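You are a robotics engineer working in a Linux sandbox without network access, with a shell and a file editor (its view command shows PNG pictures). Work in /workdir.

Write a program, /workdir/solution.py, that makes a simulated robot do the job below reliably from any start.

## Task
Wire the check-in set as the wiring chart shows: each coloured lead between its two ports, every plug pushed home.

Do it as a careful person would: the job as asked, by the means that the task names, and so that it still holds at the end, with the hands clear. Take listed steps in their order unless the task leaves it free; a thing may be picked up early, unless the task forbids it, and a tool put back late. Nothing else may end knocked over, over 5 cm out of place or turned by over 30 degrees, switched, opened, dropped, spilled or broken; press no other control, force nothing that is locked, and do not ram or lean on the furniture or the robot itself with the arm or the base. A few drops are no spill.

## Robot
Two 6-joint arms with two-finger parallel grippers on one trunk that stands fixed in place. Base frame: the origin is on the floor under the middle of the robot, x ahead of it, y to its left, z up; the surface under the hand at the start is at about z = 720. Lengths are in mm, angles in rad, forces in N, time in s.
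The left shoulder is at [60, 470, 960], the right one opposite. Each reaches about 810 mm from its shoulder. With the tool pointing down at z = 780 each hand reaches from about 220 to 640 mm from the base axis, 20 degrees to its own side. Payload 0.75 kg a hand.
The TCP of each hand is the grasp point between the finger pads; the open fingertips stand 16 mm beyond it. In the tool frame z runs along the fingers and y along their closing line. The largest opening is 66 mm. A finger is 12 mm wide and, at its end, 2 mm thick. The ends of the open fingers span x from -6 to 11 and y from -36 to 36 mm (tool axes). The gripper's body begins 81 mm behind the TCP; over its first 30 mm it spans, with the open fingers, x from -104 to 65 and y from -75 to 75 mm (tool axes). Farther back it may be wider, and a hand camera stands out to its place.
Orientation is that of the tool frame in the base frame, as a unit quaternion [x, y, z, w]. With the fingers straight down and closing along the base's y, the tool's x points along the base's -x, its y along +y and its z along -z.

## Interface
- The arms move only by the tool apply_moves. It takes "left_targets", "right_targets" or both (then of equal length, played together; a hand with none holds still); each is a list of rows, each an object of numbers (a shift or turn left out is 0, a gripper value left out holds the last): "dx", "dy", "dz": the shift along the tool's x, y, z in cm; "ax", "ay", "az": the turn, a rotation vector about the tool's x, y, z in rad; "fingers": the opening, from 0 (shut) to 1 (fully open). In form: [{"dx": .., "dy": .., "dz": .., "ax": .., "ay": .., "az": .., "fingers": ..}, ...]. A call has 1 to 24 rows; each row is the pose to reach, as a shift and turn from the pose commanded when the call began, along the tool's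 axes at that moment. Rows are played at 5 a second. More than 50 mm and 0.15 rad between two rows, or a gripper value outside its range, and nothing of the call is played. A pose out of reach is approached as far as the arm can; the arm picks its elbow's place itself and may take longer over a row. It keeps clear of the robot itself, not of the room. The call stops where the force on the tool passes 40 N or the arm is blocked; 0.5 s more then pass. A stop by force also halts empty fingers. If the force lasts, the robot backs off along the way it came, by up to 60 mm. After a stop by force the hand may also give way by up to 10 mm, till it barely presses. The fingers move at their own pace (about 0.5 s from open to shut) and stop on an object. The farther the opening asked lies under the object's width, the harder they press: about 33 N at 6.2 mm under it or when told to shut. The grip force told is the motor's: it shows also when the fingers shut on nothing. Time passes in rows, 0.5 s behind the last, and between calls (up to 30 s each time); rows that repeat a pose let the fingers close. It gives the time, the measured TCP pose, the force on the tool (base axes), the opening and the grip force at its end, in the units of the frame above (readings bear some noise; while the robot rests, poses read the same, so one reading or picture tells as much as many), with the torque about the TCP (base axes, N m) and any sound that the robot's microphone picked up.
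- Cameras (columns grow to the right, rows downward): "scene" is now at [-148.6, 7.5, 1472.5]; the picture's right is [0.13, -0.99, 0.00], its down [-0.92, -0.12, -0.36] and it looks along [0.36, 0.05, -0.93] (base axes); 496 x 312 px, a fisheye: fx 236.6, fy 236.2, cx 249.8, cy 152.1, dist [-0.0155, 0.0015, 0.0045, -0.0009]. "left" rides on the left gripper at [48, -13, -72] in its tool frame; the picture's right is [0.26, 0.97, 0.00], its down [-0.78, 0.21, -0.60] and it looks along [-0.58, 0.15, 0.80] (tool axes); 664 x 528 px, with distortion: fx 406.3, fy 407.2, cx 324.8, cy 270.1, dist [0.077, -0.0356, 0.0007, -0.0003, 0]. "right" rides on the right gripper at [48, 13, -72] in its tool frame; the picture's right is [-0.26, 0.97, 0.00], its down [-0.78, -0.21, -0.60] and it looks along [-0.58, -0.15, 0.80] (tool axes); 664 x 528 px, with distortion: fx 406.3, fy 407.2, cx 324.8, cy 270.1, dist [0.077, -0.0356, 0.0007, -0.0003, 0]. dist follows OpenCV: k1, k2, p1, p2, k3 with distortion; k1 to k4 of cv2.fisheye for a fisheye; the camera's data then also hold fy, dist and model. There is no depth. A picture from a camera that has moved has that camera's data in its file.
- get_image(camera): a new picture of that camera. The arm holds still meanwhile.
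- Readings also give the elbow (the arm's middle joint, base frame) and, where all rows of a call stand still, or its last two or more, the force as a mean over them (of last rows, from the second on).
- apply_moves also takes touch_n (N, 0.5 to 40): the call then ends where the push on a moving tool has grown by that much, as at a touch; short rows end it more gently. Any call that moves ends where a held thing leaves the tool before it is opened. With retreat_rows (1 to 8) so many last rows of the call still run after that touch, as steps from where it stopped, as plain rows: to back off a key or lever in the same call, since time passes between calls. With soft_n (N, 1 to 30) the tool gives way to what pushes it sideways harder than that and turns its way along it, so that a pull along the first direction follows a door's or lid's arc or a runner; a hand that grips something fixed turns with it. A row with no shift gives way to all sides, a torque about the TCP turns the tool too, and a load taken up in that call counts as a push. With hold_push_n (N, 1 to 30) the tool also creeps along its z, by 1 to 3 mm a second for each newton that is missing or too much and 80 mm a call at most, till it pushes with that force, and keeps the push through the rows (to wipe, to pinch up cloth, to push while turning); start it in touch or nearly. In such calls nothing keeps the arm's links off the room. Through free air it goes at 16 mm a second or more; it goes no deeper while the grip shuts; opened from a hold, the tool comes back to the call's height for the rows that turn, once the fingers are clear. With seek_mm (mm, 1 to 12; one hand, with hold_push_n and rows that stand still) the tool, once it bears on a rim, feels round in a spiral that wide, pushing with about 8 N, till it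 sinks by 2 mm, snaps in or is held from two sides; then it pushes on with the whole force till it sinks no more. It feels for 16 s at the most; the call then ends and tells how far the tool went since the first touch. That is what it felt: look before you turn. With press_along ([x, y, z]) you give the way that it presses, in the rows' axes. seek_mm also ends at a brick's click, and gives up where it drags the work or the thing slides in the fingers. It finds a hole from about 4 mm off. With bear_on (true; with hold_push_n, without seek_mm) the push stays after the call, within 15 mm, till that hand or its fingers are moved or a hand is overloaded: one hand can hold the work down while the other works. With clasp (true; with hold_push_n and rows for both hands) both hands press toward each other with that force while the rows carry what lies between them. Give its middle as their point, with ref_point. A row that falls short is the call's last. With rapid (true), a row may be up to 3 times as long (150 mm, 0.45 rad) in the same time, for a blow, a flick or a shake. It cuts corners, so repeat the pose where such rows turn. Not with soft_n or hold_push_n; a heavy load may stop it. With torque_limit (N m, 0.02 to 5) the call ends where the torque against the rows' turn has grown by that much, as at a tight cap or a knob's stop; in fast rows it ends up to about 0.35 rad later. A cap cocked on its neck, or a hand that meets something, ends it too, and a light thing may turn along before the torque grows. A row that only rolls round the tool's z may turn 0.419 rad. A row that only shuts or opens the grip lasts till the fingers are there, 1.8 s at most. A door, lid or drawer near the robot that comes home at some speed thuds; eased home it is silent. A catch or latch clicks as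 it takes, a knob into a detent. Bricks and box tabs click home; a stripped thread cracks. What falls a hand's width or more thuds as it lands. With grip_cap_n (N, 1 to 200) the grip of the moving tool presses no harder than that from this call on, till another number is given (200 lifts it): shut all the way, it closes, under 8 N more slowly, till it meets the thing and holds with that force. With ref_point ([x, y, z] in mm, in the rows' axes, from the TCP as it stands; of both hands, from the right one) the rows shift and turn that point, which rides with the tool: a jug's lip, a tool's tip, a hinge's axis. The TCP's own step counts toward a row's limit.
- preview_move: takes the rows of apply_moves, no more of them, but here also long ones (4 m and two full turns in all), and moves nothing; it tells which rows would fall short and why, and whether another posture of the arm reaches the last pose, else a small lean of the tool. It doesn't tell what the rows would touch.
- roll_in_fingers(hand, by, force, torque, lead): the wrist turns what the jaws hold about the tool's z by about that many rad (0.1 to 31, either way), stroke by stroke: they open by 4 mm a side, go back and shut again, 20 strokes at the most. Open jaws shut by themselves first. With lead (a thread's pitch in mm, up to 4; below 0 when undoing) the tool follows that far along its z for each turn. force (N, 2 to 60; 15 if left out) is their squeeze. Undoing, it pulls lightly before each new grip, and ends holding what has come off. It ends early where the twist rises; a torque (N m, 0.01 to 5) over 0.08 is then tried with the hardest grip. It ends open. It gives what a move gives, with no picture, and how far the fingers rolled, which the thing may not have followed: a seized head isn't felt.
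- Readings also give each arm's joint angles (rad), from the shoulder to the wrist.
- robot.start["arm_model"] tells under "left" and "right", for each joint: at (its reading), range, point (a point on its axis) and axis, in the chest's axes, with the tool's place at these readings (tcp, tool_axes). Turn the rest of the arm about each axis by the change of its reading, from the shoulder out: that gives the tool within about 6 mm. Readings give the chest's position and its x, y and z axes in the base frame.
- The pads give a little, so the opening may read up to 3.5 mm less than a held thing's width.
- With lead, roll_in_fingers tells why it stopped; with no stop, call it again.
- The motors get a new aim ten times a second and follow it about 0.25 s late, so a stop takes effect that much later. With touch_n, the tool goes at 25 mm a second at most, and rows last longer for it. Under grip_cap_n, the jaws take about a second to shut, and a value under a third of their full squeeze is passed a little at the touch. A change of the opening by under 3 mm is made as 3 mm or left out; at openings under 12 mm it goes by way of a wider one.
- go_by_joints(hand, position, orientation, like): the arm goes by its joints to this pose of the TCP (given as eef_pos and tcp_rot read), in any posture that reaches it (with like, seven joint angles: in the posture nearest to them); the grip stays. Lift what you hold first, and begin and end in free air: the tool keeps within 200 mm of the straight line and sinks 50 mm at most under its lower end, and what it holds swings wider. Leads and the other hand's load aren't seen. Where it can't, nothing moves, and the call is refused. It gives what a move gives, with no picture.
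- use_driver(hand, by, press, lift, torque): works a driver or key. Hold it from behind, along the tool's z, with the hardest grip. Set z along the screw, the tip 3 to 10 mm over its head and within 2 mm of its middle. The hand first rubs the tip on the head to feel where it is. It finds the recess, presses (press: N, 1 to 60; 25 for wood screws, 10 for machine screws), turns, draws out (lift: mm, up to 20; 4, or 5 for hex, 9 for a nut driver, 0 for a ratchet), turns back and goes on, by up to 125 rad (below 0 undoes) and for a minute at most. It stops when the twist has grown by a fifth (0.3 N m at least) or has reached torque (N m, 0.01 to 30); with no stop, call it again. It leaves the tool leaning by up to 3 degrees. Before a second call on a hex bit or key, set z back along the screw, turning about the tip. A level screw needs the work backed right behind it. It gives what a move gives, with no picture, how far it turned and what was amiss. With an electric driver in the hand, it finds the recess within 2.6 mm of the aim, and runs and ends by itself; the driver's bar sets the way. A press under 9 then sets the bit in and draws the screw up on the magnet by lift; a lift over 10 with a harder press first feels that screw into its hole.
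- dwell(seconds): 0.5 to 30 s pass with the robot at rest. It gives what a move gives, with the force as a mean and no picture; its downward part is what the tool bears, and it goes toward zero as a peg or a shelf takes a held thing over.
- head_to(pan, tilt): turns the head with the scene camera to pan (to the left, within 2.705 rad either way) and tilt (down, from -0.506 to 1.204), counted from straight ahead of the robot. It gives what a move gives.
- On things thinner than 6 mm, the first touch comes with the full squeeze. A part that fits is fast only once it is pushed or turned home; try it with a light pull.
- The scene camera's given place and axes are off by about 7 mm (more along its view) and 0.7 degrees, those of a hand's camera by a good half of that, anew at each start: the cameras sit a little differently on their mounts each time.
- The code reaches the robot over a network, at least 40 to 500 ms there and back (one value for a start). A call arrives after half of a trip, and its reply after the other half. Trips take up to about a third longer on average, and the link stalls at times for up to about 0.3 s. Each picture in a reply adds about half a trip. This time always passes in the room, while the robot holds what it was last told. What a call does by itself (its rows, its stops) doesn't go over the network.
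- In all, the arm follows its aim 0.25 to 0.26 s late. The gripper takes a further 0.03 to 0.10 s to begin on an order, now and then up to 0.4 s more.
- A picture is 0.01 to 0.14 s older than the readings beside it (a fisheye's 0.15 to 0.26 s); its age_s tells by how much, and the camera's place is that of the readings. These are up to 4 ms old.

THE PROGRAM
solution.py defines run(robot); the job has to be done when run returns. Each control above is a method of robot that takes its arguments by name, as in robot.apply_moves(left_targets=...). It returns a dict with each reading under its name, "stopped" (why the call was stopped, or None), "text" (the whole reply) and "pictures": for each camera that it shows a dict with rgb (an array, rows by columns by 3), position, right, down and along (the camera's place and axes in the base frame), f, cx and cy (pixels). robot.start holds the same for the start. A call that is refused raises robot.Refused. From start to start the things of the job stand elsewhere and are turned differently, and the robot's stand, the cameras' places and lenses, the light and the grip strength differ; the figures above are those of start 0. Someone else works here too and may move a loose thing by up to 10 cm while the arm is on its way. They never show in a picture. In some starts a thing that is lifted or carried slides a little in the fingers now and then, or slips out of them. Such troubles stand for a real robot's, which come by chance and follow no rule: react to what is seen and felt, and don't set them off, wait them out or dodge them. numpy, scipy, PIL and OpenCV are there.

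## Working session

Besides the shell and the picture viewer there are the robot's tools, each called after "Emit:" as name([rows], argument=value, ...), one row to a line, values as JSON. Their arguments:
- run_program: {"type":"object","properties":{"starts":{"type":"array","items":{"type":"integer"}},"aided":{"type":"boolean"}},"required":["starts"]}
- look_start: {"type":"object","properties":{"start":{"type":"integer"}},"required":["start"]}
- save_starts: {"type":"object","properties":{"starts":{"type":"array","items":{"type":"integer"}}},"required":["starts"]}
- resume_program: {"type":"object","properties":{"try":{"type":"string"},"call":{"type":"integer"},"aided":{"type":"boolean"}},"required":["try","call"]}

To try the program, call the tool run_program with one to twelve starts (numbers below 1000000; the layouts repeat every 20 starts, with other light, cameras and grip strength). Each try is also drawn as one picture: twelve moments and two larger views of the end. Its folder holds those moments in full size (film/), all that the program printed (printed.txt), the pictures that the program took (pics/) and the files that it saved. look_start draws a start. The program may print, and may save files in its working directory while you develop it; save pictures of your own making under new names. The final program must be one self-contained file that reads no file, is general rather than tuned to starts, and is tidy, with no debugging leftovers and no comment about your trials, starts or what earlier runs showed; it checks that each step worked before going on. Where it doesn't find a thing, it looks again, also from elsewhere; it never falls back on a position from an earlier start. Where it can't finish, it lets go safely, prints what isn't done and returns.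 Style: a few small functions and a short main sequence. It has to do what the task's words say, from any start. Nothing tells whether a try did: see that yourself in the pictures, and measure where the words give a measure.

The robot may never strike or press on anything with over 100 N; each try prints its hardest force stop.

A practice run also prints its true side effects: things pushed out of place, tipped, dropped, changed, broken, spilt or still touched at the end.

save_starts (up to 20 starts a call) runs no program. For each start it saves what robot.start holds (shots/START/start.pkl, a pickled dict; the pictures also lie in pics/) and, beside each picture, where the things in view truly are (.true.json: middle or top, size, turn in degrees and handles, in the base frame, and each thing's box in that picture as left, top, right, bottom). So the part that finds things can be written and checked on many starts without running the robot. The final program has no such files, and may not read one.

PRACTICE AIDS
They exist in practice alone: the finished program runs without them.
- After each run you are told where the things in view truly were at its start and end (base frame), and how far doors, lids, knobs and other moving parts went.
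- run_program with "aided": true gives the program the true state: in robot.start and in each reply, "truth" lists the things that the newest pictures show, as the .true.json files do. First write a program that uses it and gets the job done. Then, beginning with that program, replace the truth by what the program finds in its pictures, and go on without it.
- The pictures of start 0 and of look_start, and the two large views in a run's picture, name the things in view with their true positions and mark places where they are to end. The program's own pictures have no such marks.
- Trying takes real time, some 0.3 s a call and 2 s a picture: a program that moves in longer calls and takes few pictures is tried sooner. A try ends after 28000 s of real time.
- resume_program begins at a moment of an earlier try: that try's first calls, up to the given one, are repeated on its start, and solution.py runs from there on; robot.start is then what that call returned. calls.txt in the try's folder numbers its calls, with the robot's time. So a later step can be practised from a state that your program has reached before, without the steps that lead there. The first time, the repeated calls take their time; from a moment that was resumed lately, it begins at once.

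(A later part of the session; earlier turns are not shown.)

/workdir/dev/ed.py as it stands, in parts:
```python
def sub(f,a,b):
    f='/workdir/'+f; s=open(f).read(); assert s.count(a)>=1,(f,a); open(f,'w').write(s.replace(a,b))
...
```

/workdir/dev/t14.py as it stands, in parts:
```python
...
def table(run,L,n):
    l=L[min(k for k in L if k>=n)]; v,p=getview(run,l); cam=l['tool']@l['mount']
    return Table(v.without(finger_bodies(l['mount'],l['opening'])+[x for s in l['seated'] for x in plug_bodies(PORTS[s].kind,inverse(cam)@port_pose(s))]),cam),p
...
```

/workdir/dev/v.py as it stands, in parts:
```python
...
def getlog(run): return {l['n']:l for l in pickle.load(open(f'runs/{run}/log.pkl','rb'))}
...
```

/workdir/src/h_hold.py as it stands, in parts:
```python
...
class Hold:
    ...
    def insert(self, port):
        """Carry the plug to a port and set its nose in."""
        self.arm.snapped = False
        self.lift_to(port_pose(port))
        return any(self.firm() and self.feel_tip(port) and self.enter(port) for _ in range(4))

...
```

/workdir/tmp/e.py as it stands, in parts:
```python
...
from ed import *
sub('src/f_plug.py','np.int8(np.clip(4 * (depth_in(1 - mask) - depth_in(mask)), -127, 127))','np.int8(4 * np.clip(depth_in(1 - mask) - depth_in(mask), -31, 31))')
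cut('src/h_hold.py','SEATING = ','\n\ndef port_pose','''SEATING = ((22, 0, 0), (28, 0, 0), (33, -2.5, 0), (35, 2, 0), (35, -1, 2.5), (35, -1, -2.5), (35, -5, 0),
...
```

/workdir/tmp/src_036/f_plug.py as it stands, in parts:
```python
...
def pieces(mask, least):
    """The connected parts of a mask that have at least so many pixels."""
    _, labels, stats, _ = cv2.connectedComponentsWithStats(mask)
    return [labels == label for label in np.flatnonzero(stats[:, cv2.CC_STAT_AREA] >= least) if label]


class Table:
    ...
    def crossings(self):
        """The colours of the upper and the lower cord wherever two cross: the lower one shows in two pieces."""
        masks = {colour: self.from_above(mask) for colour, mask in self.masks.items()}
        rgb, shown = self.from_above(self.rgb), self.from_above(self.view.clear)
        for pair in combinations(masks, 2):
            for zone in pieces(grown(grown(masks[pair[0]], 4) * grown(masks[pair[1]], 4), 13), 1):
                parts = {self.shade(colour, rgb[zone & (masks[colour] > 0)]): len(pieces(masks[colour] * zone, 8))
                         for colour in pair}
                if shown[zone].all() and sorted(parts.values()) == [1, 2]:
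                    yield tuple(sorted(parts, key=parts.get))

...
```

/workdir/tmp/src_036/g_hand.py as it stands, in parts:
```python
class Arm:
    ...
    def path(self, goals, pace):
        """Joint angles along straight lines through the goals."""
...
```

View /workdir/tmp/a.png

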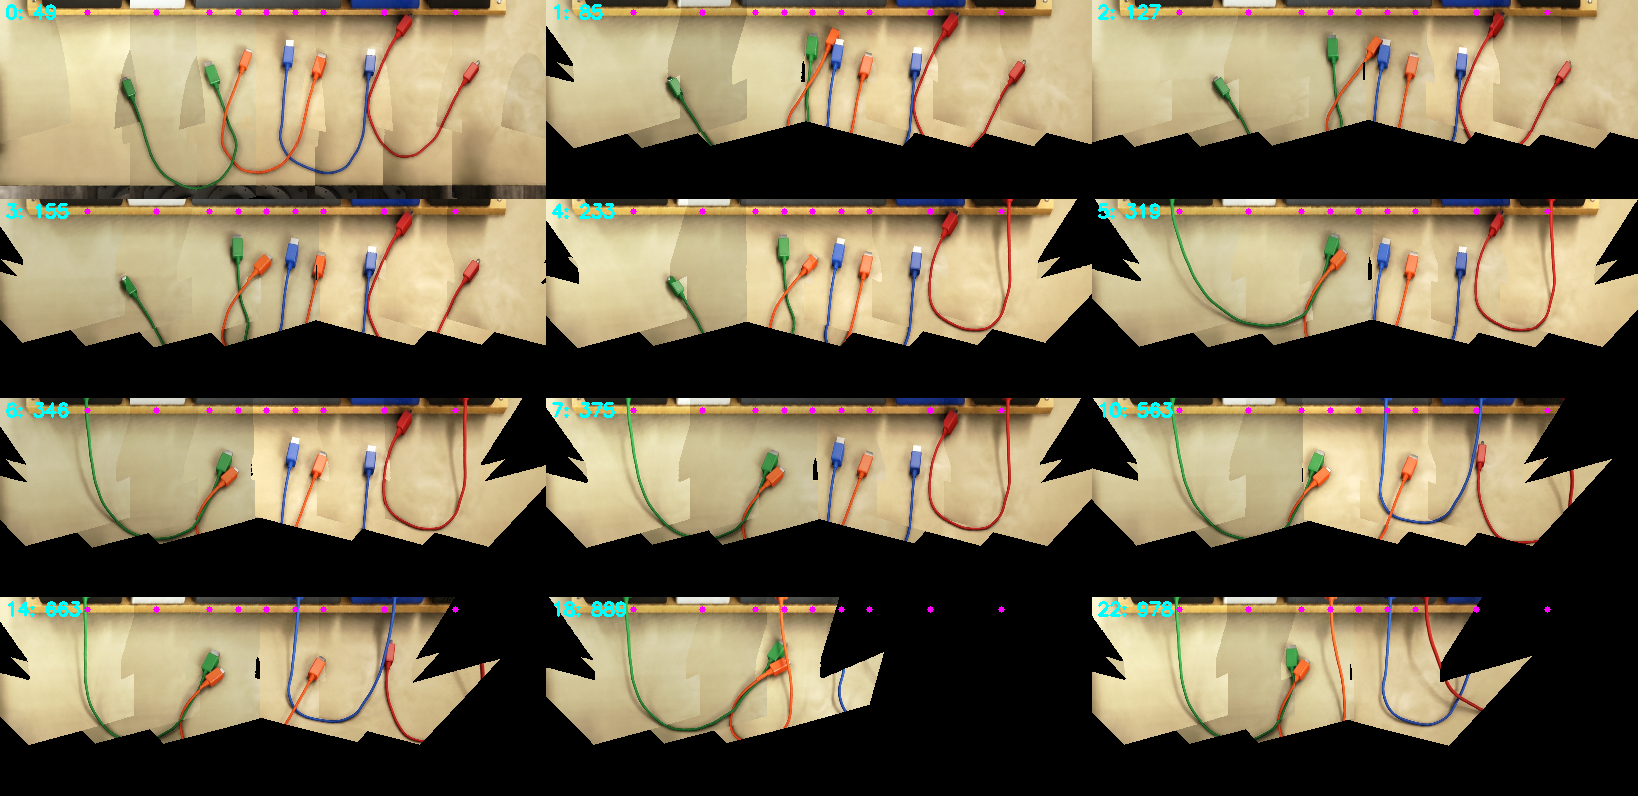

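```bash
cd /workdir && awk -F'[][]' '$2>=744 && $2<=796' runs/037_start65/log.txt | grep -v "STEP\|creep" | cut -c1-230 | head -50; echo; awk -F'[][]' '$2>=375 && $2<=460' runs/037_start70/log.txt | grep -v "STEP\|creep" | cut -c1-230 | head -50; echo;  awk -F'[][]' '$2>=50 && $2<=80' runs/037_start75/log.txt | grep -v "STEP\|creep" | cut -c1-230 | head -50
```

```text
[744] LAND Landing(along=38.8, across=-12, height=0, opening=0) 5.0
[744] PICK [744] r30 rDC [-60, -198, -7]
[752]   refit (13, 21) [ 0.5 -0.1  0.  -0.  -0.  -0.2] tips [ 23.  -11.3  18.5]
[754]    REPLY stopped in row 2 (right hand): the force on the tool passed its limit at 50 N (the readings are from after the stop); the commanded pose is now the measured one
[757]    REPLY stopped in row 2 (right hand): the force on the tool passed its limit at 45 N (the readings are from after the stop); the commanded pose is now the measured one
[760]   refit (12, 54) [ 0.  0.  0.  0. -0. -0.] tips [-11.8  13.4   0.2]
[762]   refit (9, 53) [ 0.  0.  0.  0. -0. -0.] tips [-12.9  12.    0.1]
[764]   refit (8, 51) [ 0.  0.  0.  0. -0. -0.] tips [-13.5  12.5   0. ]
[767]   nose [-53.   30.4 -15.4   3.3  -0.4  -1.2] in [ 12.6   0.  -13.3   0.    0.5   0. ] (10, 47) 2 m 12 False True w 10.9 truth [ -95. -161.   26.] est [ -75.9 -159.1   25.5] tilt 90
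[767] PICKED True 10.9 (10, 47)
[769]   nose [-44.    2.5  38.4  -0.2   0.3   0.1] in [ 12.6   0.  -13.3   0.    0.5   0. ] (12, 43) 2 m 58 False True w 10.9 truth [-85. -92.  80.] est [-66.9 -89.5  79.5] tilt 89
[771]   nose [-33.5  -1.7   5.4  -0.2   0.1   0.4] in [ 12.6   0.  -13.3   0.    0.5   0. ] (15, 41) 2 m 44 False True w 10.9 truth [-74. -97.  46.] est [-56.4 -93.9  46.5] tilt 89
[771] FELT DC IN False [0. 0. 0.]
[773]   nose [-31.7  -2.    6.8  -0.4  -0.1   0.1] in [ 12.6   0.  -13.3   0.    0.5   0. ] (14, 39) 2 m 48 False True w 10.9 truth [-72. -97.  48.] est [-54.6 -94.   47.7] tilt 90
[773] FELT DC IN False [0. 0. 0.]
[775]   nose [-31.6  -0.5   7.2  -0.1   0.   -0. ] in [ 12.6   0.  -13.3   0.    0.5   0. ] (17, 40) 2 m 49 False True w 10.9 truth [-72. -95.  48.] est [-54.5 -92.5  48.3] tilt 90
[775] FELT DC IN False [0. 0. 0.]
[777]   nose [-32.5  -0.8   5.6   0.   -0.    0.3] in [ 12.6   0.  -13.3   0.    0.5   0. ] (17, 39) 2 m 51 False True w 10.9 truth [-73. -96.  46.] est [-55.4 -92.9  46.6] tilt 90
[777] FELT DC IN False [0. 0. 0.]
[779]   nose [-41.9  -9.5  38.8   0.3  -0.1  -0.1] in [ 12.6   0.  -13.3   0.    0.5   0. ] (13, 39) 2 m 72 False True w 10.9 truth [ -83. -104.   80.] est [ -64.8 -101.5   79.8] tilt 90
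[781]   nose [-34.1 -10.8 -19.6  -0.   -0.3  -0.1] in [ 12.6   0.  -13.3   0.    0.5   0. ] (18, 40) 2 m 10 False True w 10.9 truth [ -75. -105.   21.] est [ -57.  -102.7   21.3] tilt 90
[784] PUT [ -45. -102.    0.]
[784] DONE [744] r30 rDC [-60, -198, -7] L(39,-12,0,0)r5 nofeel nofeel nofeel nofeel put
[795] OVER {('green', 'orange'): 5, ('orange', 'green'): 7, ('orange', 'blue'): 13, ('red', 'blue'): 5}
[795] SEARCH from 784 [('rDC', [-62, -101, 18], 0.96), ('oC', [-102, 74, -51], 0.92), ('gA', [-76, 85, -27], 0.78)]
[796] LAND Landing(along=0, across=0, height=0, opening=28.9) 5.0
[796] PICK [796] r25 rDC [-62, -101, 18]

[375] OVER {('blue', 'orange'): 11, ('orange', 'green'): 7}
[375] SEARCH from 362 [('rDC', [-106, -334, -15], 1.0), ('rDC', [-72, -207, -15], 0.97), ('oA', [-82, -57, -42], 1.0), ('bLAN', [-89, -156, -12], 0.97), ('bLAN', [-92, -94, -47], 0.82)]
[375] LAND Landing(along=0, across=0, height=0, opening=32.9) 4.844901984749569
[375] PICK [375] r30 oA [-82, -57, -42]
[383]   refit (56, 59) [-0.1  0.2  0.1 -0.   0.1  0.1] tips [-17.2  -0.2  17.7]
[385]   refit (52, 53) [ 0.1 -0.1 -0.  -0.1  0.  -0.1] tips [-17.4   1.2   0.5]
[388]   nose [-80.8 -15.3 -11.   -0.3   0.5 -42.9] in [ 16.5   0.  -13.7   0.    0.6   0.1] (37, 38) 1 m 40 True True w 16.0 truth [-97. -47.  30.] est [-97.6 -45.7  30.2] tilt 90
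[388] PICKED True 16.0 (37, 38)
[390]   nose [-41.    2.6  38.5   0.2  -0.4   0.1] in [ 16.7   0.1 -13.8   0.1   0.3   0.2] (34, 38) 1 m 96 True True w 16.0 truth [-64.  48.  79.] est [-63.9  48.5  79.4] tilt 91
[392]   nose [-32.6  -2.3   5.9  -0.3   0.3  -0.3] in [ 16.7   0.  -13.8   0.    0.4   0. ] (33, 38) 1 m 60 True True w 16.0 truth [-56.  43.  47.] est [-55.5  43.8  47. ] tilt 90
[394]   nose [-19.3  -1.3   6.2  -0.   -0.   -0.4] in [ 16.7   0.  -13.8   0.    0.4   0. ] (33, 38) 1 m 60 True True w 16.0 truth [-42.  45.  47.] est [-42.2  44.9  47.2] tilt 90
[404]    press 9 (0, 0) TRUE [-24.    1.   -0.8] tilt 90 turn -90.0 [-0.5  2.1 -0.6] [0.3 0.2 0.3] 16.0
[405]   nose [-0.9  1.3  5.9  0.3  0.1  0.3] in [ 16.7   0.  -13.8   0.1   0.3  -0. ] (32, 38) 1 m 68 True True w 16.0 truth [-24.  47.  47.] est [-23.8  47.2  47. ] tilt 90
[407] FELT USB 2 True [ 0.9 -0.  -0.6]
[409]   nose [-32.5   0.8   0.7   0.1  -2.8   0.2] in [ 16.8   0.  -13.4   0.1  -2.8   0.1] (37, 40) 1 m 56 True True w 16.0 truth [-56.  47.  40.] est [-55.4  46.8  40.5] tilt 93
[411]   nose [-19.9  -0.6  -0.1   0.1  -0.   -0.2] in [ 16.6   0.  -13.3   0.3  -2.8   0.1] (32, 40) 1 m 48 True True w 16.0 truth [-43.  45.  41.] est [-42.8  45.5  40.9] tilt 91
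[411] ENTER USB 2 False
[413]   nose [-32.8   1.1   5.3  -0.1  -0.2   0.2] in [ 16.7   0.  -13.3   0.2  -2.9   0.1] (34, 40) 1 m 60 True True w 16.0 truth [-56.  47.  46.] est [-55.7  47.   46.2] tilt 91
[415]   nose [-19.3  -0.6   7.   -0.   -0.    0. ] in [ 16.8   0.  -13.4   0.1  -3.    0. ] (36, 40) 1 m 54 True True w 16.0 truth [-43.  45.  48.] est [-42.2  45.4  48. ] tilt 90
[425]    press 9 (0, 0) TRUE [-24.    1.   -0.8] tilt 90 turn -90.0 [-0.3  2.1 -1.1] [ 0.2  0.2 -0.1] 16.0
[426]   nose [-1.1  1.6  5.7  0.2  0.5  0.2] in [ 16.7   0.1 -13.3   0.1  -2.8   0.2] (35, 40) 1 m 68 True True w 16.0 truth [-24.  47.  47.] est [-24.   47.5  46.9] tilt 90
[428] FELT USB 2 True [ 1.1 -0.1 -0.8]
[430]   nose [-30.7   0.8   1.1   0.4  -0.   -0. ] in [ 16.8   0.  -13.3   0.2  -2.9   0.1] (36, 40) 1 m 49 True True w 16.0 truth [-54.  46.  42.] est [-53.6  46.8  42.1] tilt 91
[432]   nose [-19.9  -1.8   0.4   0.1  -4.6  -0.2] in [ 16.9   0.  -12.8   0.1  -7.3   0.1] (37, 44) 1 m 49 True True w 16.0 truth [-43.  44.  40.] est [-42.7  44.3  39.6] tilt 95
[432] ENTER USB 2 False
[434]   nose [-33.3   2.3   8.9   0.4  -0.4   0. ] in [ 16.9   0.  -12.7   0.2  -7.6   0. ] (38, 44) 1 m 56 True True w 16.0 truth [-57.  48.  50.] est [-56.2  48.3  49.7] tilt 91
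[436]   nose [-21.2  -0.2   4.7  -0.1  -0.1   0. ] in [ 16.8   0.  -12.7   0.2  -7.6   0.1] (39, 44) 1 m 50 True True w 16.0 truth [-45.  45.  46.] est [-44.1  45.8  45.7] tilt 90
[446]    press 9 (0, 0) TRUE [-24.    0.   -2.8] tilt 90 turn -90.0 [ 0.1  1.5 -3.2] [0.  0.3 0.3] 16.0
[447]   nose [-0.8  0.8  3.5 -0.   0.3  0.4] in [ 16.8   0.  -12.7   0.3  -7.7  -0. ] (34, 44) 1 m 57 True True w 16.0 truth [-24.  46.  45.] est [-23.7  46.7  44.6] tilt 90
[449] FELT USB 2 True [ 0.8 -0.  -0.7]
[451]   nose [-31.    1.1   0.1   0.    0.    0.1] in [ 16.8   0.  -12.7   0.2  -7.8  -0. ] (38, 44) 1 m 55 True True w 16.0 truth [-54.  47.  41.] est [-53.9  47.   41.1] tilt 90
[453]   nose [-17.9  -0.4   0.6  -0.1  -0.1  -0.1] in [ 16.9   0.  -12.7   0.2  -7.9  -0. ] (39, 45) 1 m 46 True True w 16.0 truth [-41.  45.  42.] est [-40.8  45.7  41.5] tilt 90
[459]   nose [-15.1   0.6  -0.3  -0.2   0.1  -0.1] in [ 16.8  -0.  -12.7   0.2  -7.7  -0.1] (38, 44) 1 m 46 True True w 16.0 truth [-39.  46.  41.] est [-38.   46.7  40.8] tilt 90

[50] LAND Landing(along=0, across=0, height=0, opening=32.9) 5.0
[50] PICK [50] l35 gA [-107, 185, -28]
[58]   refit (54, 57) [ 0.1  0.1 -0.2 -0.2  0.1 -0.3] tips [-18.   -0.3  17. ]
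[60]   refit (48, 50) [ 0.3  0.  -0.1 -0.1  0.2  0. ] tips [-17.   -1.    0.2]
[63]   nose [-103.     6.7  -14.3   -0.2    0.2  -28.2] in [ 17.3   0.4 -14.1  -0.2   0.    0. ] (34, 36) 1 m 0 True True w 15.8 truth [-125.  195.   28.] est [-123.2  195.6   26.8] tilt 90
[63] PICKED True 15.8 (34, 36)
[65]   nose [-39.6   0.1  38.9   0.1  -6.5   0.5] in [ 19.4   0.1 -13.7  -0.3  -6.5   0.1] (22, 41) 2 m 103 True True w 16.1 truth [-64.  92.  75.] est [-62.4  91.9  77.3] tilt 122
[67]   nose [-27.8   1.5   7.2  -0.1  -8.8   0.5] in [ 21.    0.3 -13.7  -0.5 -15.1   0.6] (30, 44) 2 m 39 True False w 16.1 truth [-54.  93.  44.] est [-50.5  93.3  44.6] tilt 116
[67] FELT USB 1 False [-3.  -0.4 -2. ]
[69]   nose [-42.    1.7  41.2   0.1  -1.8  -0.1] in [ 20.6   0.3 -13.5  -0.7 -16.6   0.5] (27, 44) 2 m 75 True False w 16.1 truth [-68.  94.  81.] est [-64.9  93.7  81.5] tilt 107
[71]   nose [-38.5  -3.  -21.3  -0.3   1.6   0.2] in [ 20.8   0.5 -13.6  -0.6 -15.2   0.7] (23, 44) 2 m 45 True False w 16.1 truth [-65.  89.  20.] est [-61.4  88.9  20.3] tilt 105
[74] PUT [-45.  92.   0.]
[74] DONE [50] l35 gA [-107, 185, -28] nofeel put
```

```bash
cd /workdir && python3 - <<'EOF'
import sys; sys.path.insert(0,'dev')
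from ed import *
f='src/f_plug.py'
sub(f,'''        """The colours of the upper and the lower cord wherever two cross: the lower one shows in two pieces."""''','''        """Where two cords cross, the colours of the upper and the lower one, which shows in two pieces; and the x."""''')
sub(f,"yield tuple(sorted(parts, key=parts.get))","yield tuple(sorted(parts, key=parts.get)), self.GRID[zone][:, 0].mean()")
EOF
cat > dev/t39.py <<'EOF'
import sys,re; sys.path.insert(0,'dev')
from v import *
from t14 import table
for run in sys.argv[1:]:
    L=getlog(run); print(run)
    for k,(a,b) in enumerate([(int(m[2]),int(m[1])) for m in (re.match(r'\[(\d+)\] SEARCH from (\d+)',l) for l in open(f'runs/{run}/log.txt')) if m][:9]):
        C=sorted((''.join(sorted(c[0] for c in p)),-x,p[0][0]+p[1][0]) for n in L if a<n<=b for p,x in table(run,L,n)[0].crossings())
        print('  ',k,' '.join(f"{c[2]}{-c[1]:.0f}" for c in C))
EOF
(python3 dev/t39.py 037_start65 037_start66 037_start67 037_start68 037_start70 > tmp/o1.txt 2>&1 & python3 dev/t39.py 037_start72 037_start75 037_start78 037_start82 037_start83 > tmp/o2.txt 2>&1; wait); cat tmp/o1.txt tmp/o2.txt; ls runs/037_start66/film
```

```text
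037_start65
   0 ob-230 ob-231 ob-231 og-164 go-237 go-237 go-239
   1 
   2 og-142
   3 og-128 og-130
   4 og-128 og-130 og-132
   5 
   6 
   7 
   8 
037_start66
   0 ob-116
   1 
   2 
   3 go-156 go-157
   4 go-180 go-181
   5 go-164
   6 
   7 
   8 rb-134
037_start67
   0 bo-197 bo-198 br-188 br-189
   1 br-157
   2 br-156
   3 br-152 br-158
   4 br-156 go-166 go-167
   5 br-156 go-164
   6 br-147 br-154
   7 br-183
   8 
037_start68
   0 bo-210
   1 
   2 
   3 rb-170 rb-173
   4 rb-145 rb-147 rb-147
   5 rb-149 rb-151
   6 bo-95 rb-149 rb-150
   7 bo-92 rb-150 rb-151
   8 bo-93 rb-151 rb-151
037_start70
   0 bo-223 bo-224 bo-225
   1 bo-75 bo-79
   2 bo-78
   3 bo-76
   4 bo-147 bo-149 og-131 og-131
   5 og-157
   6 og-167 og-167
   7 
   8 
037_start72
   0 ob-220 ob-220
   1 
   2 
   3 
   4 rb-166
   5 rb-158
   6 rb-158 og-117
   7 
   8 
037_start75
   0 ob-186
   1 
   2 og-183
   3 
   4 og-187
   5 rb-171 og-187
   6 rb-140 rb-146 og-186
   7 rb-160 rb-161 og-186
   8 
037_start78
   0 bo-195
   1 
   2 
   3 bo-110
   4 bo-105 bo-184
   5 
   6 br-123
   7 
   8 og-165 og-165
037_start82
   0 bo-226 bo-226 bo-226 og-216 og-217 og-217
   1 bo-127 bo-129
   2 
   3 
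   4 og-173
   5 rb-167 rb-168 og-173
   6 rb-158 og-173
   7 rb-158 og-172
037_start83
   0 bo-250 bo-250 bo-251
   1 bo-133
   2 bo-131 bo-133
   3 bo-134
   4 bo-131 bo-134 og-134 og-135
   5 og-159
   6 og-164
   7 
   8 
00_0s.png
01_38s.png
02_76s.png
03_120s.png
04_166s.png
05_238s.png
06_366s.png
07_504s.png
08_658s.png
09_768s.png
10_899s.png
11_1004s.png
```

```bash
cd /workdir && python3 dev/top.py 037_start66 3 0.62
```

```text
(no output)
```

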